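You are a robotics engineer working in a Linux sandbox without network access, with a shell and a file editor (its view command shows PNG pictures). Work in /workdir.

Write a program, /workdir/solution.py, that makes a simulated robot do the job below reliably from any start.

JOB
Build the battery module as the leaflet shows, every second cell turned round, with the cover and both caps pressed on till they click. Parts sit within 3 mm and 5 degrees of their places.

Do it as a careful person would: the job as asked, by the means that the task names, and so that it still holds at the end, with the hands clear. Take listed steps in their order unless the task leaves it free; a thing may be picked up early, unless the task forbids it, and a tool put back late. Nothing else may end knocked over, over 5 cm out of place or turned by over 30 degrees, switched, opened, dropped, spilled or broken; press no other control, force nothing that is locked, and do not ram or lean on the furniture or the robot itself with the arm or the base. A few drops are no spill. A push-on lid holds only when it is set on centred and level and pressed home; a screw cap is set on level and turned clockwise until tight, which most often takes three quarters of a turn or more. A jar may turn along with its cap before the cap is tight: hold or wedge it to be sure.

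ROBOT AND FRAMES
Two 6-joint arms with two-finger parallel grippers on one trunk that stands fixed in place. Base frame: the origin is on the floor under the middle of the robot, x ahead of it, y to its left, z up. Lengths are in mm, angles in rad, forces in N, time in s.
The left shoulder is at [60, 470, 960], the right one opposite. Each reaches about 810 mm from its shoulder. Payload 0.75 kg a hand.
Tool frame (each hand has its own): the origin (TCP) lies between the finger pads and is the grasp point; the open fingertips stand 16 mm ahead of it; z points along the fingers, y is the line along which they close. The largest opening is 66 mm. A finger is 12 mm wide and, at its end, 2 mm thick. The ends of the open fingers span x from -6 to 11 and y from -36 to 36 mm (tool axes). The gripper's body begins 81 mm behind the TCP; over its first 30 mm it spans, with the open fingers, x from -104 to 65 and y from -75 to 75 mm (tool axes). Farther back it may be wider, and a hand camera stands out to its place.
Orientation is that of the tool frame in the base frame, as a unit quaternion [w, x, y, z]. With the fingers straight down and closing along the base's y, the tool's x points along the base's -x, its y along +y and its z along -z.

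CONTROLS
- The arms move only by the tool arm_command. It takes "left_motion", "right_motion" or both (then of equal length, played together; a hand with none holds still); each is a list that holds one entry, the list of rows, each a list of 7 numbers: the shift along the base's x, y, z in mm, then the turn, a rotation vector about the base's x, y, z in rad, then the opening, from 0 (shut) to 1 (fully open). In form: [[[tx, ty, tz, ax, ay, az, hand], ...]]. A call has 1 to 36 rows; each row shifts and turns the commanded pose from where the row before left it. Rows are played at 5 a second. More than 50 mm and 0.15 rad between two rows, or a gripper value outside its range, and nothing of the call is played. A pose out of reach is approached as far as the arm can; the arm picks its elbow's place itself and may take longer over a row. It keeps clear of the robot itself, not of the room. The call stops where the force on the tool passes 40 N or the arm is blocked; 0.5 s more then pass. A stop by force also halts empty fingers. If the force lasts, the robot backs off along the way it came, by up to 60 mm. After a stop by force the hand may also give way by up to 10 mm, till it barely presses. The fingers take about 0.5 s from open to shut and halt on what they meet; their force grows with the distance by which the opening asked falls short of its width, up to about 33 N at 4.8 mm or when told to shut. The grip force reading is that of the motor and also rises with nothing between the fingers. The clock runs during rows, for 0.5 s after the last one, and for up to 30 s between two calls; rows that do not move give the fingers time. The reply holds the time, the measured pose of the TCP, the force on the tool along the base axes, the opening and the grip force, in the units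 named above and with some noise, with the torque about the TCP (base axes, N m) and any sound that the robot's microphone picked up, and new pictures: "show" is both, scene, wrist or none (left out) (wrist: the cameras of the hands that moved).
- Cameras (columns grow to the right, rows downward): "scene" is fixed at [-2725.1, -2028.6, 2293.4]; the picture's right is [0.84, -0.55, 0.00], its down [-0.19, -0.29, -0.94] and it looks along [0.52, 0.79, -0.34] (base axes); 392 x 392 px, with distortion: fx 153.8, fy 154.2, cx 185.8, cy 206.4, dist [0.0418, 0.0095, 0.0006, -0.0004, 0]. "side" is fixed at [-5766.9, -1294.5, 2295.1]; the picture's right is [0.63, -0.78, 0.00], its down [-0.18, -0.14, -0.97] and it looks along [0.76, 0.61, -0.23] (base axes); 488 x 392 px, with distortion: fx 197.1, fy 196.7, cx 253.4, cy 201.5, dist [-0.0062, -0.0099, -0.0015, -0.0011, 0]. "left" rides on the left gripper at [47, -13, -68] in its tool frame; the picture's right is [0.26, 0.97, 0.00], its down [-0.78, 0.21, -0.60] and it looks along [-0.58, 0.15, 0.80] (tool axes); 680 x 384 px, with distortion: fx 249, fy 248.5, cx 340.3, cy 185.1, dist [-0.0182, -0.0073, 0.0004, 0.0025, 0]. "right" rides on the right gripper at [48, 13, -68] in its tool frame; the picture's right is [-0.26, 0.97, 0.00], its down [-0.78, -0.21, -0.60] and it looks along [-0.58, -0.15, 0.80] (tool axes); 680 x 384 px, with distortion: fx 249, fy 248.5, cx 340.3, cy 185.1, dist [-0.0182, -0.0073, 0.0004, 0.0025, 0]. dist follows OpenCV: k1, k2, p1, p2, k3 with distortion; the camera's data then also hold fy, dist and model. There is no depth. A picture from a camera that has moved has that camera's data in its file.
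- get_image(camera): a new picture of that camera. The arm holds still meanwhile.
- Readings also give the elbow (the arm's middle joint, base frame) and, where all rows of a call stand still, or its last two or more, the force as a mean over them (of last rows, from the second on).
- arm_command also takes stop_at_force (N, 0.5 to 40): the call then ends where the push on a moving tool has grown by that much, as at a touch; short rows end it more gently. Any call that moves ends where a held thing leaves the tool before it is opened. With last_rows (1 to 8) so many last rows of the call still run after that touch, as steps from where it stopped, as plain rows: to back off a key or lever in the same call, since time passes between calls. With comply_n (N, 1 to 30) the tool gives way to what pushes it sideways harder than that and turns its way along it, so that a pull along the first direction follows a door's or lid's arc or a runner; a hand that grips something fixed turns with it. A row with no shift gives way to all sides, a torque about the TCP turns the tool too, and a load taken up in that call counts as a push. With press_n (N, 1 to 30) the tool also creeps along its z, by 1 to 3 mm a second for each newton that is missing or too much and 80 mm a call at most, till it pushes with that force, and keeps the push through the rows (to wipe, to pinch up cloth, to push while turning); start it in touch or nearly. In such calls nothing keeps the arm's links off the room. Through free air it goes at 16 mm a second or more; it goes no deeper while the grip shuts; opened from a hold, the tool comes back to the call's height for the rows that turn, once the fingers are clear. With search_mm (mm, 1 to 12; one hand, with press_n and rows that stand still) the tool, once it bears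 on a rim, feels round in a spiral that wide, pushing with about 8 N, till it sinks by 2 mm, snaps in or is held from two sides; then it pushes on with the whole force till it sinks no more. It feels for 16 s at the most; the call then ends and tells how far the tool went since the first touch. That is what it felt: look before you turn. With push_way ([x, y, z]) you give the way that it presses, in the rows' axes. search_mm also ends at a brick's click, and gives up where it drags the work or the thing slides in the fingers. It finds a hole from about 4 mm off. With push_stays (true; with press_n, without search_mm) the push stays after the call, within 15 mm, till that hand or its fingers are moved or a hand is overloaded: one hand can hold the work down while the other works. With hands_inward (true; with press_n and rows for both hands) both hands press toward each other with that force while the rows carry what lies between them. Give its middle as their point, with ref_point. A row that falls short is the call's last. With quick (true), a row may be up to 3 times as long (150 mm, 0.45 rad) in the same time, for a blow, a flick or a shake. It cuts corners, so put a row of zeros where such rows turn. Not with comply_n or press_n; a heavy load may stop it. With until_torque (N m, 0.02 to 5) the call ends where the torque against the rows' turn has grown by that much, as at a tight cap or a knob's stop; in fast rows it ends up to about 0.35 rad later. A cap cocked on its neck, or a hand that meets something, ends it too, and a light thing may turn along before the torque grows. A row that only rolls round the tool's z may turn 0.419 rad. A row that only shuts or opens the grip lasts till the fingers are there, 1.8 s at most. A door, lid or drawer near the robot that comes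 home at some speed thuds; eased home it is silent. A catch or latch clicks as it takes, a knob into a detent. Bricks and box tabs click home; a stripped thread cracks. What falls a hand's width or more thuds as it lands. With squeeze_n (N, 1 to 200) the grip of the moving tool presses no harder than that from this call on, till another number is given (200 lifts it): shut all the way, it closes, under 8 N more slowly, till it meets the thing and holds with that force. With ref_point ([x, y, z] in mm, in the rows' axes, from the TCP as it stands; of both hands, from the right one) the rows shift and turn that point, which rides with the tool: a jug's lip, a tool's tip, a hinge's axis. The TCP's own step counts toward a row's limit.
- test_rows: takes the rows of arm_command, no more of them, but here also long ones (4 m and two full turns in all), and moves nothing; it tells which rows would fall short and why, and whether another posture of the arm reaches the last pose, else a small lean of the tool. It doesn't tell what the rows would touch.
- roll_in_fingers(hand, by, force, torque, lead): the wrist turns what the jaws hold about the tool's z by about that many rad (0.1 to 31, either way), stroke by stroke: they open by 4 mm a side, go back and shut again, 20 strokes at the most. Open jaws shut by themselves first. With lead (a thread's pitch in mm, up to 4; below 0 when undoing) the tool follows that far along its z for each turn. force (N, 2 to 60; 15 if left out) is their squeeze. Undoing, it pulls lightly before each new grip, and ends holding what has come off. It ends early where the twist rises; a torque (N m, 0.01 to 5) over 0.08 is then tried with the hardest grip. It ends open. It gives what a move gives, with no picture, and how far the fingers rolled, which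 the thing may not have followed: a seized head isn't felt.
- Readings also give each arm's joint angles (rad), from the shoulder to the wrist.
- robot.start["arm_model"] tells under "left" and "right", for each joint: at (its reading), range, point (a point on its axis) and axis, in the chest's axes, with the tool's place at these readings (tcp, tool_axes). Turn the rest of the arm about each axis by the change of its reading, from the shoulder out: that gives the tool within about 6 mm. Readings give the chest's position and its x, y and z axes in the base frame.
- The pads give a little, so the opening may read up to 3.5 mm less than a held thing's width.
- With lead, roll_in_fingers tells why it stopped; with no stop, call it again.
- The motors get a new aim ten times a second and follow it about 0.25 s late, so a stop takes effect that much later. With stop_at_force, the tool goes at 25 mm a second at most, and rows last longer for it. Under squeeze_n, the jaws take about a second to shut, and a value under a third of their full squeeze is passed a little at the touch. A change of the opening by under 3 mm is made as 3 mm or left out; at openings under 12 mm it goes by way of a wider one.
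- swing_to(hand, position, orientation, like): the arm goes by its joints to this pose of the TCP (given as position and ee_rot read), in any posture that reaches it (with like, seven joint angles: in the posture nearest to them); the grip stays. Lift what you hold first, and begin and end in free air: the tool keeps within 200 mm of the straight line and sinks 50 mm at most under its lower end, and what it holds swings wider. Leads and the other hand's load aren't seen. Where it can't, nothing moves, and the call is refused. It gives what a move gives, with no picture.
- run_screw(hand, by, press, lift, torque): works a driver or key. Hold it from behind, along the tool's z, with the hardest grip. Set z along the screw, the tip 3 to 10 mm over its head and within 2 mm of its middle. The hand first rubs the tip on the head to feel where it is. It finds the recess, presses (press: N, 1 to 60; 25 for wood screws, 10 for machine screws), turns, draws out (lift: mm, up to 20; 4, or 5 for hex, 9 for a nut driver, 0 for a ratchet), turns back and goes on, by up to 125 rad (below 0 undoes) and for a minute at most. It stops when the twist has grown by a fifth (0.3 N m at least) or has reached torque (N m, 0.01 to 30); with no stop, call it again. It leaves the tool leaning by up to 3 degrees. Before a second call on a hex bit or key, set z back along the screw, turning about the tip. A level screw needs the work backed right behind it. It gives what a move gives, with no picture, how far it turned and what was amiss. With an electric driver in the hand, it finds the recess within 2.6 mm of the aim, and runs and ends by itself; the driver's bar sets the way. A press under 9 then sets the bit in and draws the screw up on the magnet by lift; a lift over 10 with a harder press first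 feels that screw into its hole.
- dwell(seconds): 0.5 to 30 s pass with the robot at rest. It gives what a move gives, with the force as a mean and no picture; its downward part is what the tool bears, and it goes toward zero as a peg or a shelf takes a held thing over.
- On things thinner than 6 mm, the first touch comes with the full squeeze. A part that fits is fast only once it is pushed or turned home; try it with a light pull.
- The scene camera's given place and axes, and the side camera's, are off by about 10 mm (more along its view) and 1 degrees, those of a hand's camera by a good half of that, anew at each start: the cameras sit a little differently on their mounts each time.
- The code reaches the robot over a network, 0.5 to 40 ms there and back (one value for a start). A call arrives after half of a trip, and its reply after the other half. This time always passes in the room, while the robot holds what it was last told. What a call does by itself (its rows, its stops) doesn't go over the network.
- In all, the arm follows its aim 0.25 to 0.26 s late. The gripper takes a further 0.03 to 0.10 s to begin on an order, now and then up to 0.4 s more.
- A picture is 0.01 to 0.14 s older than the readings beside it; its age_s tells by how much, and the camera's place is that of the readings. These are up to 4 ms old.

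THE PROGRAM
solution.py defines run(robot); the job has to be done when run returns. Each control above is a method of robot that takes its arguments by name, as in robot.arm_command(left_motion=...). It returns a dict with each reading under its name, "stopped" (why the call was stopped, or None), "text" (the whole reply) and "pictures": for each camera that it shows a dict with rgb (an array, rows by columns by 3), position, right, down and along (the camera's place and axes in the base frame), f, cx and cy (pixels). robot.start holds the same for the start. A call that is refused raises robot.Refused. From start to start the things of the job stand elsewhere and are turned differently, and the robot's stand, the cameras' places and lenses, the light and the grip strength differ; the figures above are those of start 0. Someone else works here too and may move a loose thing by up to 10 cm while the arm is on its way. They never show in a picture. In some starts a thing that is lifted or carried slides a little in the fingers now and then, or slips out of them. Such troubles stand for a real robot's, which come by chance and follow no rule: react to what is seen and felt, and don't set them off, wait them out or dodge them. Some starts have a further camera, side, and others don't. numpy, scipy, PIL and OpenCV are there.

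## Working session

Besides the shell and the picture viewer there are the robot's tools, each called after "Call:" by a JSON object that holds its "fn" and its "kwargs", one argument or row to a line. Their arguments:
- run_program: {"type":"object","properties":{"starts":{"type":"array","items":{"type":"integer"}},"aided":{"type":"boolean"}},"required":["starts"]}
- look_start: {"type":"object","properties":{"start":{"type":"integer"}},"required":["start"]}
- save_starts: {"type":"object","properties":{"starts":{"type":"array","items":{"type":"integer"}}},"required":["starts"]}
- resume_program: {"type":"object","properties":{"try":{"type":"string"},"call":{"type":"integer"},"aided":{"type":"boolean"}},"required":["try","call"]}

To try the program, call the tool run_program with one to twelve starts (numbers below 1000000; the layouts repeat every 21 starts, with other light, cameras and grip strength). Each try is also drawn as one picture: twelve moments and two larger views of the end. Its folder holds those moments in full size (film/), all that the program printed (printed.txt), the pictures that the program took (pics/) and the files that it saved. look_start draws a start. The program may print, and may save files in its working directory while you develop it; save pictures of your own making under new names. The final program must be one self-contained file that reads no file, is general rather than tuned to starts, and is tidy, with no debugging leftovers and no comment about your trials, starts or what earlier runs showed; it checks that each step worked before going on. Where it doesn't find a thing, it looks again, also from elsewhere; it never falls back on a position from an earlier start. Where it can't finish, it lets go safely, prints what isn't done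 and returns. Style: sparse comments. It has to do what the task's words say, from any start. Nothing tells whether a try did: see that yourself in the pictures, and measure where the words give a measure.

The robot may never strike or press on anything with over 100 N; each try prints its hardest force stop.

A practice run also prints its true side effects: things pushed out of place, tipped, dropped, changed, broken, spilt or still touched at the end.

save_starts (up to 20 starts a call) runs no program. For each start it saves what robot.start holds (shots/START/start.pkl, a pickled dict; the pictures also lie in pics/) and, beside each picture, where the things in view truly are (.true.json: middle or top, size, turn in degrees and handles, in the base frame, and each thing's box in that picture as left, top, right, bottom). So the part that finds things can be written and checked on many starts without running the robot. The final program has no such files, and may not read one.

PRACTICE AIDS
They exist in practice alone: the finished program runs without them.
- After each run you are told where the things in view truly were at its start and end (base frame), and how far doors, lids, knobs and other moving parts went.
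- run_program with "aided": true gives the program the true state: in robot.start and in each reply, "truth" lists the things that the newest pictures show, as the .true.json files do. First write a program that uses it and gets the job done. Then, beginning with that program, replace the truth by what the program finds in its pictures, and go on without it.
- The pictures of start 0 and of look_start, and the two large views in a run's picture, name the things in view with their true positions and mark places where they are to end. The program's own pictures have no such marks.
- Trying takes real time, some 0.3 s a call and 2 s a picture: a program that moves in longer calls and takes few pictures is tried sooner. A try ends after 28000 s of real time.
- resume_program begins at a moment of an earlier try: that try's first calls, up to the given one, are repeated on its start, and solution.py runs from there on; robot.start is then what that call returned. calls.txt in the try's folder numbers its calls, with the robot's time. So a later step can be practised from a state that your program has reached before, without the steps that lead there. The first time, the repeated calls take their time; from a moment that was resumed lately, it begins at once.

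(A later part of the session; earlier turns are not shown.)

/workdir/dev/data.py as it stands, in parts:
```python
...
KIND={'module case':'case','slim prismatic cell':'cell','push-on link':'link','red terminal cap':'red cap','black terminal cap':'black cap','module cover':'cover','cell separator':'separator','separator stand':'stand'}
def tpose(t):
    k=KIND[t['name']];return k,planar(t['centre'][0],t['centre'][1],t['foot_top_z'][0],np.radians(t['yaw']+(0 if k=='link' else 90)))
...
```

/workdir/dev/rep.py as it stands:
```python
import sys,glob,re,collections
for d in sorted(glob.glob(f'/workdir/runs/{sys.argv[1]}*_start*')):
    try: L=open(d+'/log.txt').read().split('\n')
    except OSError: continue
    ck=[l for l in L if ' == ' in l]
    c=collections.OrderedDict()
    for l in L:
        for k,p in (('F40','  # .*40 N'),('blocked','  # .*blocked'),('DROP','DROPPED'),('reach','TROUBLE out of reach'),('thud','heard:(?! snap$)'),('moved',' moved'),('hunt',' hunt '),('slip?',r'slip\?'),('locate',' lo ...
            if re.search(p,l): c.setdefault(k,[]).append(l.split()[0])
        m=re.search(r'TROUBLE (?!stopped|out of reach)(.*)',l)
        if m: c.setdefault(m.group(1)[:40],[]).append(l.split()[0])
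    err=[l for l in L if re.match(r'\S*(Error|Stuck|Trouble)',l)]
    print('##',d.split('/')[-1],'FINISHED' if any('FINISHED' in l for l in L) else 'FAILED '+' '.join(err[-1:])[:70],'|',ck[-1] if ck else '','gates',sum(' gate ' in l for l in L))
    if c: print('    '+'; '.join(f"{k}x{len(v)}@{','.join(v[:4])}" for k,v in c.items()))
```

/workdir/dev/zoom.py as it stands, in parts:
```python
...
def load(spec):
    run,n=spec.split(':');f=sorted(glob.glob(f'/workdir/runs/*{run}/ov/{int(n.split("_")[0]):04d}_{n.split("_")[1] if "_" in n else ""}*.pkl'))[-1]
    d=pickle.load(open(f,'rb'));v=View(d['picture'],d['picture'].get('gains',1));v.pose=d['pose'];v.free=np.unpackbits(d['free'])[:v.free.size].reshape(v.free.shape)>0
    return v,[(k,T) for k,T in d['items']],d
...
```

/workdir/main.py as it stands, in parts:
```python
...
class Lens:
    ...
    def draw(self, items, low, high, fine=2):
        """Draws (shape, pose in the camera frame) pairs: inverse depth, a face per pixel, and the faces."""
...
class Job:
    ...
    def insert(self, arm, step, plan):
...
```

Call:
{"fn": "run_program", "kwargs": {
  "starts": [2107,5014,5028,2031,2032,2033,2035,2036],
  "aided": true
}}

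```text
start 2107: the program ran to its end; ended at 1235 s after 438 calls; force stops 0; side effects: none; picture: runs/050_start2107/film.png
truly, at the start (base frame, mm): slim prismatic cell middle [607.0, -171.0, 795.0], turned 125.0 degrees; slim prismatic cell middle [475.0, -2.0, 795.0], turned -68.0 degrees; slim prismatic cell middle [532.0, 97.0, 795.0], turned -163.0 degrees; slim prismatic cell middle [358.0, 110.0, 795.0], turned -114.0 degrees; cell separator middle [430.0, -389.0, 792.0], turned -111.0 degrees; push-on link middle [272.0, -323.0, 748.0], turned 166.0 degrees; cell separator middle [409.0, -445.0, 792.0], turned -111.0 degrees; push-on link middle [302.0, -240.0, 748.0], turned -130.0 degrees; cell separator middle [388.0, -502.0, 792.0], turned -111.0 degrees; push-on link middle [557.0, -314.0, 748.0], turned -24.0 degrees; module cover middle [582.0, -525.0, 765.0], turned -50.0 degrees; black terminal cap middle [389.0, 268.0, 751.0], turned -88.0 degrees; red terminal cap middle [599.0, 173.0, 751.0], turned -92.0 degrees; module case middle [455.0, -200.0, 798.0], turned -90.0 degrees; separator stand middle [409.0, -445.0, 755.0], turned -111.0 degrees
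truly, at the end (base frame, mm): slim prismatic cell middle [455.0, -217.0, 808.0], turned -90.0 degrees; slim prismatic cell middle [454.0, -151.0, 808.0], turned -90.0 degrees; slim prismatic cell middle [454.0, -250.0, 808.0], turned 90.0 degrees; slim prismatic cell middle [454.0, -184.0, 808.0], turned 90.0 degrees; cell separator middle [454.0, -201.0, 819.0], turned -90.0 degrees; cell separator middle [455.0, -233.0, 819.0], turned -90.0 degrees; module cover middle [454.0, -200.0, 866.0], turned -90.0 degrees; black terminal cap middle [424.0, -151.0, 878.0], turned 132.0 degrees; red terminal cap middle [424.0, -250.0, 878.0], turned -123.0 degrees; separator stand middle [409.0, -445.0, 755.0], turned -110.0 degrees; module case middle [454.0, -200.0, 798.0], turned -90.0 degrees
finished

start 5014: the program ran to its end; ended at 2179 s after 677 calls; force stops 3, the hardest at 40 N; side effects: none; picture: runs/050_start5014/film.png
truly, at the start (base frame, mm): slim prismatic cell middle [440.0, -217.0, 795.0], turned 42.0 degrees; slim prismatic cell middle [689.0, 106.0, 795.0], turned -46.0 degrees; slim prismatic cell middle [460.0, 203.0, 795.0], turned 5.0 degrees; slim prismatic cell middle [510.0, 412.0, 795.0], turned -65.0 degrees; cell separator middle [612.0, -187.0, 792.0], turned -119.0 degrees; push-on link middle [414.0, -311.0, 748.0], turned -135.0 degrees; cell separator middle [582.0, -239.0, 792.0], turned -119.0 degrees; cell separator middle [553.0, -291.0, 792.0], turned -119.0 degrees; push-on link middle [553.0, -403.0, 748.0], turned 86.0 degrees; module cover middle [774.0, -341.0, 765.0], turned 160.0 degrees; black terminal cap middle [528.0, 288.0, 751.0], turned -136.0 degrees; red terminal cap middle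 [609.0, 490.0, 751.0], turned -148.0 degrees; module case middle [555.0, 0.0, 798.0], turned -90.0 degrees; separator stand middle [582.0, -239.0, 755.0], turned -119.0 degrees
truly, at the end (base frame, mm): slim prismatic cell middle [555.0, -16.0, 808.0], turned -90.0 degrees; slim prismatic cell middle [556.0, -50.0, 808.0], turned 90.0 degrees; slim prismatic cell middle [554.0, 17.0, 808.0], turned 90.0 degrees; slim prismatic cell middle [554.0, 50.0, 808.0], turned -90.0 degrees; cell separator middle [555.0, 0.0, 819.0], turned -89.0 degrees; push-on link middle [414.0, -311.0, 748.0], turned -135.0 degrees; cell separator middle [554.0, 32.0, 819.0], turned -90.0 degrees; push-on link middle [504.0, -425.0, 748.0], turned -82.0 degrees; cell separator middle [554.0, -34.0, 819.0], turned -90.0 degrees; push-on link middle [553.0, -403.0, 748.0], turned 86.0 degrees; module cover middle [774.0, -341.0, 765.0], turned 160.0 degrees; red terminal cap middle [609.0, 490.0, 751.0], turned -148.0 degrees; separator stand middle [580.0, -242.0, 755.0], turned -121.0 degrees
kind} found")
main.Stuck: no link found

start 5028: the program ran to its end; ended at 1375 s after 453 calls; force stops 0; side effects: none; picture: runs/050_start5028/film.png
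truly, at the start (base frame, mm): slim prismatic cell middle [387.0, -185.0, 795.0], turned -148.0 degrees; slim prismatic cell middle [660.0, 72.0, 795.0], turned -156.0 degrees; slim prismatic cell middle [412.0, 144.0, 795.0], turned -114.0 degrees; slim prismatic cell middle [541.0, 115.0, 795.0], turned -76.0 degrees; cell separator middle [509.0, -339.0, 792.0], turned -66.0 degrees; push-on link middle [686.0, -457.0, 748.0], turned -176.0 degrees; cell separator middle [534.0, -394.0, 792.0], turned -66.0 degrees; push-on link middle [749.0, -333.0, 748.0], turned -86.0 degrees; cell separator middle [558.0, -449.0, 792.0], turned -66.0 degrees; push-on link middle [668.0, -212.0, 748.0], turned -75.0 degrees; module cover middle [601.0, -647.0, 765.0], turned 105.0 degrees; black terminal cap middle [634.0, 217.0, 751.0], turned -141.0 degrees; module case middle [555.0, -150.0, 798.0], turned -90.0 degrees
truly, at the end (base frame, mm): slim prismatic cell middle [554.0, -101.0, 808.0], turned -90.0 degrees; slim prismatic cell middle [554.0, -167.0, 808.0], turned -90.0 degrees; slim prismatic cell middle [554.0, -134.0, 808.0], turned 90.0 degrees; cell separator middle [554.0, -150.0, 819.0], turned -90.0 degrees; module cover middle [555.0, -150.0, 866.0], turned -90.0 degrees; black terminal cap middle [525.0, -101.0, 878.0], turned -142.0 degrees; red terminal cap middle [525.0, -200.0, 878.0], turned -77.0 degrees; separator stand middle [534.0, -395.0, 755.0], turned -66.0 degrees
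finished

start 2031: the program ran to its end; ended at 1200 s after 411 calls; force stops 0; side effects: none; picture: runs/050_start2031/film.png
truly, at the start (base frame, mm): slim prismatic cell middle [328.0, -27.0, 795.0], turned -104.0 degrees; slim prismatic cell middle [596.0, 173.0, 795.0], turned -166.0 degrees; slim prismatic cell middle [350.0, 152.0, 795.0], turned 177.0 degrees; slim prismatic cell middle [653.0, 388.0, 795.0], turned -140.0 degrees; cell separator middle [429.0, -204.0, 792.0], turned -98.0 degrees; push-on link middle [234.0, -189.0, 748.0], turned -57.0 degrees; cell separator middle [421.0, -263.0, 792.0], turned -98.0 degrees; push-on link middle [331.0, -159.0, 748.0], turned 81.0 degrees; cell separator middle [414.0, -323.0, 792.0], turned -98.0 degrees; push-on link middle [623.0, -462.0, 748.0], turned -178.0 degrees; module cover middle [554.0, -331.0, 765.0], turned -76.0 degrees; black terminal cap middle [579.0, 272.0, 751.0], turned 7.0 degrees; red terminal cap middle [521.0, 458.0, 751.0], turned -86.0 degrees; module case middle [455.0, -50.0, 798.0], turned -90.0 degrees; separator stand middle [421.0, -263.0, 755.0], turned -98.0 degrees
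truly, at the end (base frame, mm): slim prismatic cell middle [454.0, -66.0, 808.0], turned -90.0 degrees; slim prismatic cell middle [454.0, -99.0, 808.0], turned 90.0 degrees; slim prismatic cell middle [454.0, -33.0, 808.0], turned 90.0 degrees; cell separator middle [455.0, -83.0, 819.0], turned -91.0 degrees; module cover middle [454.0, -49.0, 866.0], turned -90.0 degrees; black terminal cap middle [424.0, 0.0, 878.0], turned -52.0 degrees; red terminal cap middle [425.0, -99.0, 878.0], turned 124.0 degrees; separator stand middle [421.0, -263.0, 755.0], turned -98.0 degrees
finished

start 2032: the program ran to its end; ended at 1710 s after 546 calls; force stops 0; side effects: none; picture: runs/050_start2032/film.png
truly, at the start (base frame, mm): slim prismatic cell middle [440.0, -217.0, 795.0], turned 42.0 degrees; slim prismatic cell middle [689.0, 106.0, 795.0], turned -46.0 degrees; slim prismatic cell middle [460.0, 203.0, 795.0], turned 5.0 degrees; slim prismatic cell middle [510.0, 412.0, 795.0], turned -65.0 degrees; cell separator middle [612.0, -187.0, 792.0], turned -119.0 degrees; push-on link middle [414.0, -311.0, 748.0], turned -135.0 degrees; cell separator middle [582.0, -239.0, 792.0], turned -119.0 degrees; push-on link middle [504.0, -425.0, 748.0], turned -82.0 degrees; cell separator middle [553.0, -291.0, 792.0], turned -119.0 degrees; push-on link middle [553.0, -403.0, 748.0], turned 86.0 degrees; module cover middle [774.0, -341.0, 765.0], turned 160.0 degrees; black terminal cap middle [528.0, 288.0, 751.0], turned -136.0 degrees; module case middle [555.0, 0.0, 798.0], turned -90.0 degrees
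truly, at the end (base frame, mm): slim prismatic cell middle [555.0, -17.0, 808.0], turned -90.0 degrees; slim prismatic cell middle [555.0, -50.0, 808.0], turned 90.0 degrees; slim prismatic cell middle [555.0, 17.0, 808.0], turned 90.0 degrees; cell separator middle [554.0, -1.0, 819.0], turned -90.0 degrees; cell separator middle [554.0, -34.0, 819.0], turned -90.0 degrees; module cover middle [555.0, 0.0, 866.0], turned -90.0 degrees; black terminal cap middle [525.0, 49.0, 878.0], turned 68.0 degrees; red terminal cap middle [525.0, -50.0, 878.0], turned -149.0 degrees
finished

start 2033: the program ran to its end; ended at 1611 s after 505 calls; force stops 0; side effects: none; picture: runs/050_start2033/film.png
truly, at the start (base frame, mm): slim prismatic cell middle [362.0, -89.0, 795.0], turned -100.0 degrees; slim prismatic cell middle [612.0, 126.0, 795.0], turned -84.0 degrees; slim prismatic cell middle [572.0, 268.0, 795.0], turned -110.0 degrees; slim prismatic cell middle [489.0, 330.0, 795.0], turned -96.0 degrees; cell separator middle [527.0, -189.0, 792.0], turned -62.0 degrees; push-on link middle [351.0, -421.0, 748.0], turned 111.0 degrees; cell separator middle [555.0, -242.0, 792.0], turned -62.0 degrees; push-on link middle [701.0, -364.0, 748.0], turned -58.0 degrees; cell separator middle [583.0, -295.0, 792.0], turned -62.0 degrees; push-on link middle [327.0, -232.0, 748.0], turned -80.0 degrees; module cover middle [590.0, -453.0, 765.0], turned 87.0 degrees; black terminal cap middle [642.0, 486.0, 751.0], turned 79.0 degrees; red terminal cap middle [599.0, 335.0, 751.0], turned -75.0 degrees; module case middle [505.0, 0.0, 798.0], turned -90.0 degrees; separator stand middle [555.0, -242.0, 755.0], turned -62.0 degrees
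truly, at the end (base frame, mm): slim prismatic cell middle [504.0, -17.0, 808.0], turned -90.0 degrees; slim prismatic cell middle [504.0, -50.0, 808.0], turned 90.0 degrees; slim prismatic cell middle [504.0, 49.0, 808.0], turned -90.0 degrees; slim prismatic cell middle [504.0, 16.0, 808.0], turned 90.0 degrees; cell separator middle [503.0, -32.0, 819.0], turned -90.0 degrees; cell separator middle [503.0, 0.0, 819.0], turned -90.0 degrees; module cover middle [504.0, 0.0, 866.0], turned -90.0 degrees; black terminal cap middle [475.0, 50.0, 878.0], turned 19.0 degrees; red terminal cap middle [474.0, -49.0, 878.0], turned -46.0 degrees; separator stand middle [556.0, -243.0, 755.0], turned -63.0 degrees
finished

start 2035: the program ran to its end; ended at 1394 s after 486 calls; force stops 0; side effects: none; picture: runs/050_start2035/film.png
truly, at the start (base frame, mm): slim prismatic cell middle [361.0, -75.0, 795.0], turned -92.0 degrees; slim prismatic cell middle [449.0, 76.0, 795.0], turned 7.0 degrees; slim prismatic cell middle [546.0, 105.0, 795.0], turned -116.0 degrees; slim prismatic cell middle [475.0, 374.0, 795.0], turned 168.0 degrees; cell separator middle [555.0, -242.0, 792.0], turned -72.0 degrees; push-on link middle [688.0, -277.0, 748.0], turned -131.0 degrees; cell separator middle [574.0, -299.0, 792.0], turned -72.0 degrees; push-on link middle [430.0, -344.0, 748.0], turned -82.0 degrees; cell separator middle [593.0, -356.0, 792.0], turned -72.0 degrees; push-on link middle [679.0, -456.0, 748.0], turned -98.0 degrees; module cover middle [352.0, -178.0, 765.0], turned -175.0 degrees; black terminal cap middle [688.0, 250.0, 751.0], turned 153.0 degrees; red terminal cap middle [543.0, 397.0, 751.0], turned -50.0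 degrees; module case middle [555.0, -100.0, 798.0], turned -90.0 degrees; separator stand middle [574.0, -299.0, 755.0], turned -72.0 degrees
truly, at the end (base frame, mm): slim prismatic cell middle [555.0, -50.0, 808.0], turned -90.0 degrees; slim prismatic cell middle [554.0, -84.0, 808.0], turned 90.0 degrees; slim prismatic cell middle [554.0, -150.0, 808.0], turned 90.0 degrees; slim prismatic cell middle [555.0, -116.0, 808.0], turned -90.0 degrees; cell separator middle [554.0, -101.0, 819.0], turned -90.0 degrees; cell separator middle [556.0, -133.0, 819.0], turned -90.0 degrees; module cover middle [555.0, -100.0, 866.0], turned -90.0 degrees; black terminal cap middle [525.0, -51.0, 878.0], turned 89.0 degrees; red terminal cap middle [525.0, -150.0, 878.0], turned 40.0 degrees; separator stand middle [574.0, -299.0, 755.0], turned -72.0 degrees
finished

start 2036: the program ran to its end; ended at 1455 s after 514 calls; force stops 0; side effects: none; picture: runs/050_start2036/film.png
truly, at the start (base frame, mm): slim prismatic cell middle [662.0, -144.0, 795.0], turned -9.0 degrees; slim prismatic cell middle [487.0, 97.0, 795.0], turned -87.0 degrees; slim prismatic cell middle [381.0, 63.0, 795.0], turned -85.0 degrees; slim prismatic cell middle [562.0, 406.0, 795.0], turned 167.0 degrees; cell separator middle [518.0, -258.0, 792.0], turned -121.0 degrees; push-on link middle [662.0, -431.0, 748.0], turned 166.0 degrees; cell separator middle [487.0, -310.0, 792.0], turned -121.0 degrees; push-on link middle [373.0, -561.0, 748.0], turned -102.0 degrees; cell separator middle [456.0, -361.0, 792.0], turned -121.0 degrees; push-on link middle [548.0, -482.0, 748.0], turned 91.0 degrees; module cover middle [668.0, -300.0, 765.0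], turned 65.0 degrees; black terminal cap middle [498.0, 187.0, 751.0], turned -63.0 degrees; red terminal cap middle [556.0, 310.0, 751.0], turned -40.0 degrees; separator stand middle [487.0, -310.0, 755.0], turned -121.0 degrees; module case middle [555.0, -100.0, 798.0], turned -90.0 degrees
truly, at the end (base frame, mm): slim prismatic cell middle [555.0, -150.0, 808.0], turned 90.0 degrees; slim prismatic cell middle [554.0, -84.0, 808.0], turned 90.0 degrees; slim prismatic cell middle [555.0, -51.0, 808.0], turned -90.0 degrees; slim prismatic cell middle [555.0, -116.0, 808.0], turned -90.0 degrees; cell separator middle [556.0, -132.0, 819.0], turned -90.0 degrees; cell separator middle [555.0, -99.0, 819.0], turned 90.0 degrees; cell separator middle [555.0, -67.0, 819.0], turned 90.0 degrees; module cover middle [555.0, -100.0, 866.0], turned -90.0 degrees; red terminal cap middle [525.0, -150.0, 878.0], turned -70.0 degrees; separator stand middle [487.0, -309.0, 755.0], turned -121.0 degrees
finished
```

```bash
cd /workdir; python3 dev/rep.py 050 | cut -c1-220 | head -70
```

```text
## 050_start2031 FINISHED | 397 == red cap t=1162 cpu=136 315MB gates 25
    setdownx2@88,134
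## 050_start2032 FINISHED | 530 == red cap t=1659 cpu=168 427MB gates 30
    setdownx2@127,331; movedx1@133; thudx1@144; DROPx1@144; huntx3@147,165,184; LYINGx4@147,152,165,171; the cell does not show as expectedx2@152,171; the cell slipped outx2@163,182; the cell does not show in the fingers
## 050_start2033 FINISHED | 489 == red cap t=1562 cpu=145 401MB gates 32
    setdownx2@85,151; huntx8@114,116,119,122; the separator does not go inx1@290
## 050_start2035 FINISHED | 472 == red cap t=1358 cpu=139 514MB gates 26
    setdownx4@60,112,160,454; slip?x2@110,174; movedx1@365; huntx1@367
## 050_start2036 FINISHED | 497 == red cap t=1412 cpu=165 503MB gates 26
    setdownx5@63,124,176,389; DROPx1@75; huntx1@78; slip?x4@172,174,174,402; movedx1@430
## 050_start2107 FINISHED | 424 == red cap t=1202 cpu=148 490MB gates 26
    setdownx3@89,138,402; movedx1@342; slip?x2@354,358
## 050_start5014 FAILED main.Stuck: no link found | 646 == link 1-2 t=2075 cpu=295 454MB gates 43
    F40x3@124,126,128; setdownx3@131,174,196; movedx2@181,507; slip?x10@225,261,271,282; the cell does not show in the fingersx1@280; huntx52@343,345,349,353; the separator does not show as expectedx7@353,359,366,372; lo
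## 050_start5028 FINISHED | 438 == red cap t=1340 cpu=138 487MB gates 24
    setdownx4@57,102,152,416; slip?x1@314; movedx1@334
```

```bash
cd /workdir; ls runs/050_start5014/ov | grep jpg | tr '\n' ' ' | cut -c1-2500; cat dev/hue.py
```

```text
0025_see.jpg 0030_grip.jpg 0032_grip.jpg 0032_see.jpg 0043_grip.jpg 0053_see.jpg 0058_see.jpg 0063_grip.jpg 0067_grip.jpg 0067_see.jpg 0072_grip.jpg 0076_grip.jpg 0083_grip.jpg 0089_grip.jpg 0093_grip.jpg 0109_see.jpg 0112_see.jpg 0116_see.jpg 0121_grip.jpg 0138_see.jpg 0147_grip.jpg 0148_grip.jpg 0148_see.jpg 0160_see.jpg 0164_see.jpg 0181_see.jpg 0184_see.jpg 0192_grip.jpg 0194_grip.jpg 0203_see.jpg 0209_grip.jpg 0212_grip.jpg 0212_see.jpg 0221_grip.jpg 0225_grip.jpg 0230_grip.jpg 0236_grip.jpg 0251_grip.jpg 0261_grip.jpg 0271_grip.jpg 0280_grip.jpg 0282_grip.jpg 0282_see.jpg 0292_grip.jpg 0305_see.jpg 0308_see.jpg 0314_grip.jpg 0316_grip.jpg 0316_see.jpg 0328_see.jpg 0331_see.jpg 0335_see.jpg 0339_see.jpg 0341_see.jpg 0343_see.jpg 0345_see.jpg 0349_see.jpg 0353_see.jpg 0357_see.jpg 0359_see.jpg 0363_see.jpg 0366_see.jpg 0370_see.jpg 0372_see.jpg 0375_see.jpg 0380_grip.jpg 0382_grip.jpg 0382_see.jpg 0391_see.jpg 0393_see.jpg 0395_see.jpg 0399_see.jpg 0404_see.jpg 0408_see.jpg 0414_grip.jpg 0416_grip.jpg 0416_see.jpg 0419_grip.jpg 0424_grip.jpg 0428_grip.jpg 0437_grip.jpg 0442_grip.jpg 0452_grip.jpg 0457_grip.jpg 0465_grip.jpg 0467_grip.jpg 0467_see.jpg 0478_see.jpg 0482_see.jpg 0484_see.jpg 0488_see.jpg 0490_see.jpg 0492_see.jpg 0494_see.jpg 0496_see.jpg 0498_see.jpg 0500_see.jpg 0502_see.jpg 0507_see.jpg 0510_see.jpg 0513_see.jpg 0515_see.jpg 0517_see.jpg 0519_see.jpg 0521_see.jpg 0523_see.jpg 0525_see.jpg 0527_see.jpg 0529_see.jpg 0531_see.jpg 0535_see.jpg 0538_see.jpg 0540_see.jpg 0543_see.jpg 0545_see.jpg 0548_see.jpg 0553_grip.jpg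 0555_grip.jpg 0555_see.jpg 0565_see.jpg 0567_see.jpg 0569_see.jpg 0573_see.jpg 0578_see.jpg 0589_see.jpg 0591_see.jpg 0595_see.jpg 0599_see.jpg 0601_see.jpg 0603_see.jpg 0605_see.jpg 0607_see.jpg 0609_see.jpg 0612_see.jpg 0614_see.jpg 0616_see.jpg 0618_see.jpg 0621_see.jpg 0623_see.jpg 0625_see.jpg 0627_see.jpg 0629_see.jpg 0631_see.jpg 0634_see.jpg 0636_see.jpg 0638_see.jpg 0640_see.jpg 0643_see.jpg 0646_see.jpg 0648_see.jpg 0650_see.jpg 0652_see.jpg 0654_see.jpg 0656_see.jpg 0658_see.jpg 0660_see.jpg 0662_see.jpg 0664_see.jpg 0667_see.jpg 0669_see.jpg 0671_see.jpg 0673_see.jpg 0677_see.jpg 
"""hue.py RUN:n ... -> /tmp/m.png picture and its hue classes"""
from zoom import *
C=np.uint8([(0,140,0),(0,0,255),(255,0,0),(255,128,0),(255,255,0),(0,0,0),(128,128,128),(255,255,255)]);t=[]
for spec in sys.argv[1:]:
    v,items,d=load(spec);t.append(np.vstack([cv2.resize(np.ascontiguousarray(a[::-1,::-1][:,100:580]),(340,272),interpolation=cv2.INTER_AREA) for a in (np.uint8(v.image),C[v.hues])]))
Image.fromarray(np.hstack(t)).save('/tmp/m.png')
```

```bash
cd /workdir/dev; python3 hue.py 050_start5014:353 050_start5014:578_see 050_start5014:589; sed -n '/^12[0-9] /p' ../runs/050_start5014/log.txt | cut -c1-200; grep -n "lacking" ../runs/050_start5014/log.txt | cut -c1-200
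```

```text
120 width 27.70 [0.8 -0.6 0.6 | 0.0 -0.2 -0.0]
121 grip 0.74 277 [-1.2 1.1 0.2 | 0.7 -0.0 0.0] 27.70
121 == cell 2 t=355 cpu=47 357MB
121 place cell 2 (552.3 15.2 753.0) cost 3.8 15.50 True over 2.7 q2 0.77
124   # arm_command stopped in row 32 (left hand): the force on the tool passed its limit at 40 N (the readings are from after the stop); the commanded pose is now the measured one
124 TROUBLE stopped in row 32 (left hand): the force on the tool passed its limit at 40 N (the readings are from
125 == cell 2 t=380 cpu=47 357MB
125 place cell 2 (552.3 15.2 753.0) cost 3.8 15.50 True over 2.7 q2 0.77
126   # arm_command stopped in row 4 (left hand): the force on the tool passed its limit at 40 N (the readings are from after the stop); the commanded pose is now the measured one
126 TROUBLE stopped in row 4 (left hand): the force on the tool passed its limit at 40 N (the readings are from 
127 == cell 2 t=382 cpu=47 357MB
127 draw in [2, 30, 29, 20] aside -0.23 (0.8 0.7) (0.6 1.6)
128   # arm_command stopped in row 20 (left hand): the force on the tool passed its limit at 40 N (the readings are from after the stop); the commanded pose is now the measured one
128 TROUBLE stopped in row 20 (left hand): the force on the tool passed its limit at 40 N (the readings are from
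129 == cell 2 t=388 cpu=48 357MB
1:22 lacking ['cell', 'separator', 'stand', 'link'] [array([802.2,  45. , 740. ])]
```

View /tmp/m.png

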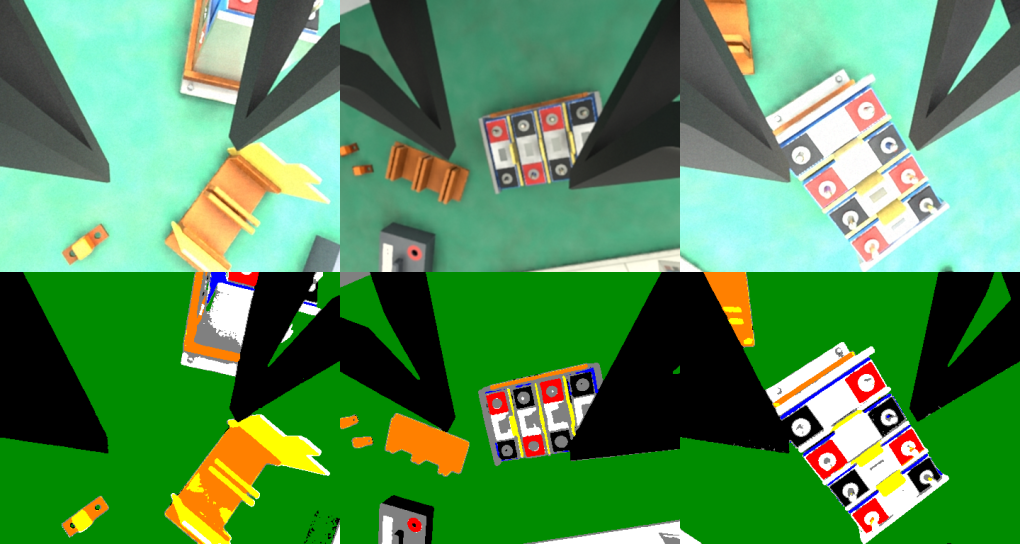

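```bash
cd /workdir/dev; cat > /tmp/t_pt.py <<'E'
import sys;sys.path.insert(0,'/workdir/dev')
from zoom import *
import collections
px=collections.defaultdict(list);hu=collections.defaultdict(list)
for f in sorted(glob.glob('/workdir/runs/050_start5014/ov/*_see.pkl')):
    v,items,d=load('050_start5014:'+f.split('/')[-1][:8])
    if np.median(v.image[...,1][v.free])<200: continue
    tr=[tpose(t) for t in d['truth'] if t['name'] in KIND]
    it=[(SHAPES[k],T) for k,T in items if k]
    _,index,faces=v.draw(it,(0,0),v.size,1)
    paint=faces[index,1].astype(int)
    for p in np.unique(paint):
        m=(cv2.erode(np.uint8(paint==p),np.ones((5,5)))>0)&v.free
        if m.sum()>10: px[PAINTS[p]].append(v.image[m][::3]);hu[PAINTS[p]].append(v.hues[m][::3])
for p in px:
    a=np.vstack(px[p]);h=np.concatenate(hu[p]);o=np.argsort(a.sum(1))
    print(p,len(a),[tuple(np.median(a[o[int(k*len(a)):int((k+.1)*len(a))+1]],0).astype(int).tolist()) for k in (.05,.3,.55,.85)],np.round(np.bincount(h,minlength=8)/len(h),2))
L=[]
for f in sorted(glob.glob('/workdir/shots/*/start.pkl')):
    st=pickle.load(open(f,'rb'))
    for s in ('left','right'):
        rgb=st['pictures'][s]['rgb'];h,sa,va=cv2.split(cv2.cvtColor(np.float32(rgb)/255,cv2.COLOR_RGB2HSV));m=(h>105)&(h<190)&(sa>.25)&(va>.1)
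        L.append(np.median(va[m]))
print(np.round(np.sort(L)[[0,1,2,3,4,10,len(L)//2,-10,-5,-4,-3,-2,-1]],2),len(L))
E
python3 /tmp/t_pt.py
```

```text
mat 4906585 [(133, 227, 185), (152, 254, 223), (163, 254, 240), (254, 254, 253)] [0.71 0.01 0.   0.01 0.01 0.04 0.03 0.21]
blue 44706 [(60, 128, 218), (71, 159, 253), (78, 175, 254), (111, 210, 253)] [0.03 0.94 0.   0.   0.   0.01 0.01 0.02]
red 18878 [(251, 111, 105), (254, 137, 129), (255, 151, 141), (255, 173, 164)] [0.   0.   0.95 0.   0.   0.   0.01 0.03]
black 17838 [(86, 90, 93), (116, 119, 120), (127, 129, 131), (147, 150, 151)] [0.   0.01 0.   0.   0.   0.84 0.13 0.01]
white 23994 [(252, 251, 251), (254, 253, 253), (255, 254, 254), (255, 255, 254)] [0.   0.   0.   0.   0.   0.   0.01 0.98]
vent 3252 [(215, 220, 215), (251, 251, 250), (254, 254, 253), (255, 255, 254)] [0.   0.   0.   0.   0.   0.   0.09 0.91]
steel 13815 [(152, 151, 149), (205, 200, 192), (250, 249, 244), (255, 255, 254)] [0.02 0.01 0.01 0.01 0.   0.04 0.28 0.61]
case 101573 [(179, 175, 156), (208, 228, 191), (232, 244, 206), (254, 254, 253)] [0.1  0.01 0.   0.01 0.01 0.   0.24 0.62]
wood 160178 [(192, 109, 47), (246, 151, 79), (255, 188, 104), (255, 250, 142)] [0.   0.   0.   0.71 0.28 0.   0.   0.  ]
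yellow 67767 [(253, 249, 109), (255, 254, 126), (255, 254, 145), (255, 254, 203)] [0.   0.   0.   0.01 0.8  0.   0.   0.18]
cover 40183 [(101, 122, 120), (141, 163, 163), (209, 221, 234), (236, 249, 253)] [0.21 0.   0.   0.   0.   0.12 0.2  0.48]
handle 3499 [(100, 107, 113), (124, 131, 140), (181, 191, 201), (222, 233, 244)] [0.   0.   0.   0.   0.   0.39 0.35 0.26]
floor 731 [(215, 222, 215), (251, 252, 251), (254, 254, 253), (255, 255, 254)] [0.   0.   0.   0.   0.   0.   0.11 0.89]
orange 10783 [(253, 148, 50), (255, 244, 100), (255, 254, 122), (255, 254, 147)] [0.   0.   0.   0.24 0.75 0.   0.   0.01]
copper 5365 [(222, 122, 70), (244, 148, 90), (254, 174, 107), (255, 233, 144)] [0.   0.   0.   0.8  0.15 0.   0.   0.04]
pit 705 [(70, 121, 95), (86, 140, 111), (91, 154, 122), (94, 175, 138)] [0.93 0.   0.   0.   0.   0.06 0.   0.  ]
hole 308 [(14, 15, 11), (17, 22, 17), (20, 32, 26), (56, 54, 54)] [0. 0. 0. 0. 0. 1. 0. 0.]
ring 162 [(96, 98, 99), (103, 106, 107), (115, 117, 116), (126, 128, 127)] [0.   0.   0.   0.   0.   0.94 0.06 0.  ]
[0.43 0.45 0.45 0.45 0.47 0.48 0.57 0.69 0.7  0.72 0.74 0.86 1.  ] 162
```

```bash
cd /workdir; sed -n 176,312p src/c_vision.py; grep -n "SUITS" src/*.py | cut -c1-60
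```

```text
        left = shown - drawn @ np.linalg.lstsq(drawn, shown, rcond=1e-3)[0]
        return left.var() / (shown.var() + 1e-9) + (np.abs(layers[..., 0] - coloured) > 0.75)[free].sum() / (coloured[free].sum() + 1)

    def misfit(self, T, others):
        """How many pixels speak against a separator at this pose."""
        _, index, faces = self.draw([(SHAPES["separator"], T)] + others, (0, 0), self.size, 1)
        shown, drawn = np.uint8(self.hues == YELLOW), np.uint8(faces[index, 1] == PAINTS.index("yellow"))
        own, near = (faces[index, 0] == 0) & self.free, np.ones((7, 7), np.uint8)
        return (own > cv2.dilate(shown, near)).sum() + (shown > cv2.dilate(drawn, near)).sum()

    def stray(self, T, others):
        """The area, in square mm, of the yellow that shows over a seated separator and should not."""
        region = np.zeros(self.free.shape, np.uint8)
        cv2.fillConvexPoly(region, cv2.convexHull(np.int32(self.pixel(apply(T, corners(-65, 65, -2, 2, 70, 125))))), 1)
        _, index, faces = self.draw([(SHAPES["separator"], T)] + others, (0, 0), self.size, 1)
        drawn = cv2.dilate(np.uint8(faces[index, 1] == PAINTS.index("yellow")), np.ones((5, 5), np.uint8))
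        return ((self.hues == YELLOW) & self.free & (region > drawn)).sum() * (norm(apply(T, 85 * UP)) / self.focal[0]) ** 2

    def edges(self, items, reach):
        """Points on the drawn edges of the first item, and shifts along their normals that suit the picture."""
        window = self.window(*items[0], 12)
        if window is None:
            return None
        low, high = window
        depth, index, faces = self.draw(items, low, high)
        area, paints = np.s_[low[1]:high[1], low[0]:high[0]], faces[:, 1].astype(int)
        shade = 0.72 + 0.28 * np.clip(faces[:, 2:] @ self.pose[2, :3], -0.5, 1)
        face = index[::2, ::2]
        pure = cv2.morphologyEx(face, cv2.MORPH_GRADIENT, np.ones((3, 3))) == 0
        pure &= self.free[area] & (SUITS[paints[face], self.hues[area]] > 0.45)
        colours = 3 * np.c_[np.array(list(PAINT.values()))[paints] * shade[:, None], np.ones(len(faces))]
        np.add.at(colours, face[pure], np.c_[self.image[area][pure], np.ones(pure.sum())])
        colours = np.float32(colours / colours[:, 3:] - (0, 0, 0, 1))
        colours[0] = 0, 0, 0, 1
        drawn = cv2.resize(colours.take(index, 0), (high - low).tolist(), interpolation=cv2.INTER_AREA)
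        beside = cv2.erode(np.float32((drawn[..., 3] > 0.99) & self.free[area]), np.ones((min(reach, 12) + 3,) * 2))[..., None]
        ground = cv2.blur(np.dstack([self.image[area] * beside, beside]), (25, 25)) + 0.01 * np.float32([*PAINT["mat"], 1])
        drawn = drawn[..., :3] + drawn[..., 3:] * ground[..., :3] / ground[..., 3:]
        blur, step = (0.6, 0.5) if reach < 8 else (1.1, 1.0)
        drawn = cv2.GaussianBlur(drawn, (0, 0), blur + 0.4)
        gx, gy = (cv2.Sobel(drawn, cv2.CV_32F, *d, scale=1 / 8) for d in ((1, 0), (0, 1)))
        xx, yy, xy = (cv2.blur((a * b).sum(2), (3, 3)) for a, b in ((gx, gx), (gy, gy), (gx, gy)))
        g = np.sqrt((gx * gx + gy * gy).sum(2)) * (np.hypot(xx - yy, 2 * xy) > 0.8 * (xx + yy))
        g *= cv2.erode(np.uint8(self.free[area]), np.ones((7, 7), np.uint8))
        g[:4] = g[-4:] = g[:, :4] = g[:, -4:] = 0
        y, x = np.nonzero(g > 5)
        angle = np.arctan2(2 * xy[y, x], xx[y, x] - yy[y, x]) / 2
        n = np.c_[np.cos(angle), np.sin(angle)]
        dx, dy = np.rint(n).astype(int).T
        keep = (g[y, x] >= g[y + dy, x + dx]) & (g[y, x] > g[y - dy, x - dx])
        keep &= np.where(np.abs(n[:, 0]) > np.abs(n[:, 1]), y, x) % (2 if (high - low).prod() < 1e4 else 3) == 0
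        u = np.c_[x, y].astype(float)
        a, b = (tuple(np.rint(2 * u + 0.5 + s * 2.2 * n).astype(int).T[::-1]) for s in (1, -1))
        keep &= faces[np.where(depth[a] > depth[b], index[a], index[b]), 0] == 0
        if keep.sum() < 6:
            return None
        z = np.maximum(depth[a], depth[b])
        z = np.where(np.abs(depth[a] - depth[b]) < 0.02 * z, (depth[a] + depth[b]) / 2, z)
        u, n, z = u[keep], n[keep], z[keep]

        def slopes(image, at, count):
            along = at[:, None] + (np.arange(-count, count + 2) - 0.5)[:, None] * step * n[:, None]
            return np.diff(sum(sample(image, along + k * n[:, None, ::-1] * (1, -1)) for k in (-1, 0, 1)) / 3, axis=1)

        span = int(reach / step)
        A = slopes(drawn, u, 5)
        B = np.lib.stride_tricks.sliding_window_view(slopes(self.smooth[blur], u + low, 5 + span), 11, axis=1)
        aa, bb = (A * A).sum((1, 2))[:, None], np.einsum("nsck,nsck->ns", B, B)
        c = np.einsum("nkc,nsck->ns", A, B) / np.sqrt(aa * (bb + 0.06 * aa + 8 * step))
        before, mid, after = c[:, :-2], c[:, 1:-1], c[:, 2:]
        quality = np.where((mid > before) & (mid >= after) & (mid > 0.45), mid, 0)
        fraction = np.clip(0.5 * (before - after) / np.minimum(before - 2 * mid + after, -1e-6), -0.5, 0.5)
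        top = np.argsort(-quality, axis=1)[:, :4]
        shifts = np.take_along_axis((np.arange(1 - span, span) + fraction) * step, top, 1)
        weight = np.clip(np.sqrt(aa[:, 0] / step) / 25, 0.2, 1)
        return self.shift(self.ray(u + low) / z[:, None], n), shifts, np.take_along_axis(quality, top, 1), weight

    def fit(self, shape, expected, spread, others, reaches, start=None):
        """Fits a pose (camera frame) to the edges; spread is the covariance of the expected one, in its own frame."""
        prior, T = np.linalg.inv(spread), expected if start is None else start
        for reach in reaches:
            found = self.edges([(shape, T)] + others, reach)
            if found is None:
                return None
            J, shifts, quality, weight = found
            J, pull, x = J @ adjoint(T), prior @ log(inv(T) @ expected), np.zeros(6)
            for sigma in np.geomspace(0.7 * reach, max(0.6, reach / 8), 8):
                p = quality ** 2 * np.exp(-((shifts - (J @ x)[:, None]) / sigma) ** 2 / 2)
                total = p.sum(1)
                w = weight * total / (total + 0.15) * quality.max(1) / max(sigma, 1) ** 2
                H, g = J.T @ (J * w[:, None]), J.T @ (w * (p * shifts).sum(1) / np.maximum(total, 1e-12))
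                x = np.linalg.solve(H + prior, g + pull)
            T = T @ exp(x)
        hits = ((np.abs(shifts - (J @ x)[:, None]) < 1.2) & (quality > 0.6)).any(1)
        return Fit(T, H, g - H @ x, np.average(hits, weights=weight), hits.sum())

    def find_mount(self, mount, width):
        """Where the camera sits on the hand, from the outline of the open fingers, and how well that fits."""
        P, D = [], []
        for s in (1, -1):
            for (a, b), t in zip(FINGER, (np.linspace(0.04, 0.7, 16), np.linspace(0.25, 0.75, 5), np.linspace(0.3, 0.95, 16))):
                P.append((a + (b - a) * t[:, None] + (0, width / 2, 0)) * (1, s, 1))
                D.append(np.tile((b - a) * (s, 1, s) * 1e-3, (len(t), 1)))
        P, D, bright = np.vstack(P), np.vstack(D), self.smooth[0.6].max(2)

        def outline(x):
            T = inv(mount @ exp(x))
            u = self.pixel(apply(T, P))
            t = self.pixel(apply(T, P + D)) - u
            return apply(T, P), u, t[:, ::-1] * (1, -1) / norm(t)[:, None]

        C, u, n = outline(np.zeros(6))
        grid = np.mgrid[-13:14, -13:14, -22:23:2].reshape(3, -1).T
        score = []
        for part in np.array_split(grid, 16):
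            U = self.pixel(C - part[:, None])
            score.append(np.clip(np.log((sample(bright, U + 3 * n) + 10) / (sample(bright, U - 3 * n) + 10)), -0.1, 0.6).mean(1))
        x = np.r_[grid[np.concatenate(score).argmax()], 0.0, 0.0, 0.0]
        prior = np.diag(np.array([4, 4, 6, 0.009, 0.009, 0.009]) ** -2.0)
        for reach in (8, 5, 3, 3, 3):
            C, u, n = outline(x)
            s = np.arange(-reach, reach + 0.1, 0.5)
            d = np.diff(sample(bright, u[:, None] + s[:, None] * n[:, None]), axis=1)
            k = d[:, 1:-1].argmax(1) + 1
            before, mid, after = (d[np.arange(len(k)), k + i] for i in (-1, 0, 1))
            r = s[k] + 0.25 + 0.5 * np.clip(0.5 * (before - after) / np.minimum(before - 2 * mid + after, -1e-6), -0.5, 0.5)
            J, dx = -self.shift(C, n), np.zeros(6)
            seen = (mid > 4) & (u[:, 0] > 3) & (u < self.size - 4).all(1)
            for sigma in (reach / 2, reach / 4, 0.5):
                w = 4 * seen / (1 + ((r - J @ dx) / sigma) ** 2)
                dx = np.linalg.solve(J.T @ (J * w[:, None]) + prior, J.T @ (w * r) - prior @ x)
            x += dx
        return mount @ exp(x), ((np.abs(r - J @ dx) < 0.8) & seen).mean()


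Fit = namedtuple("Fit", "pose information gradient match hits")
src/c_vision.py:4:SUITS = np.zeros((len(PAINTS), 8))
src/c_vision.py:9:    SUITS[np.ix_([PAINTS.index(paint) for 
src/c_vision.py:150:        return own.sum() / min(whole, ma
src/c_vision.py:159:            suits.append(SUITS[faces[ind
src/c_vision.py:171:        coloured, core = SUITS[shape.pai
src/c_vision.py:205:        pure &= self.free[area] & (SUITS
src/d_search.py:47:    beside = np.where(SUITS[np.unique(sha
src/d_search.py:65:        suits.append(np.vstack([SUITS[pai
src/f_world.py:226:        covered = (index > 0) & (SUITS[fa
```

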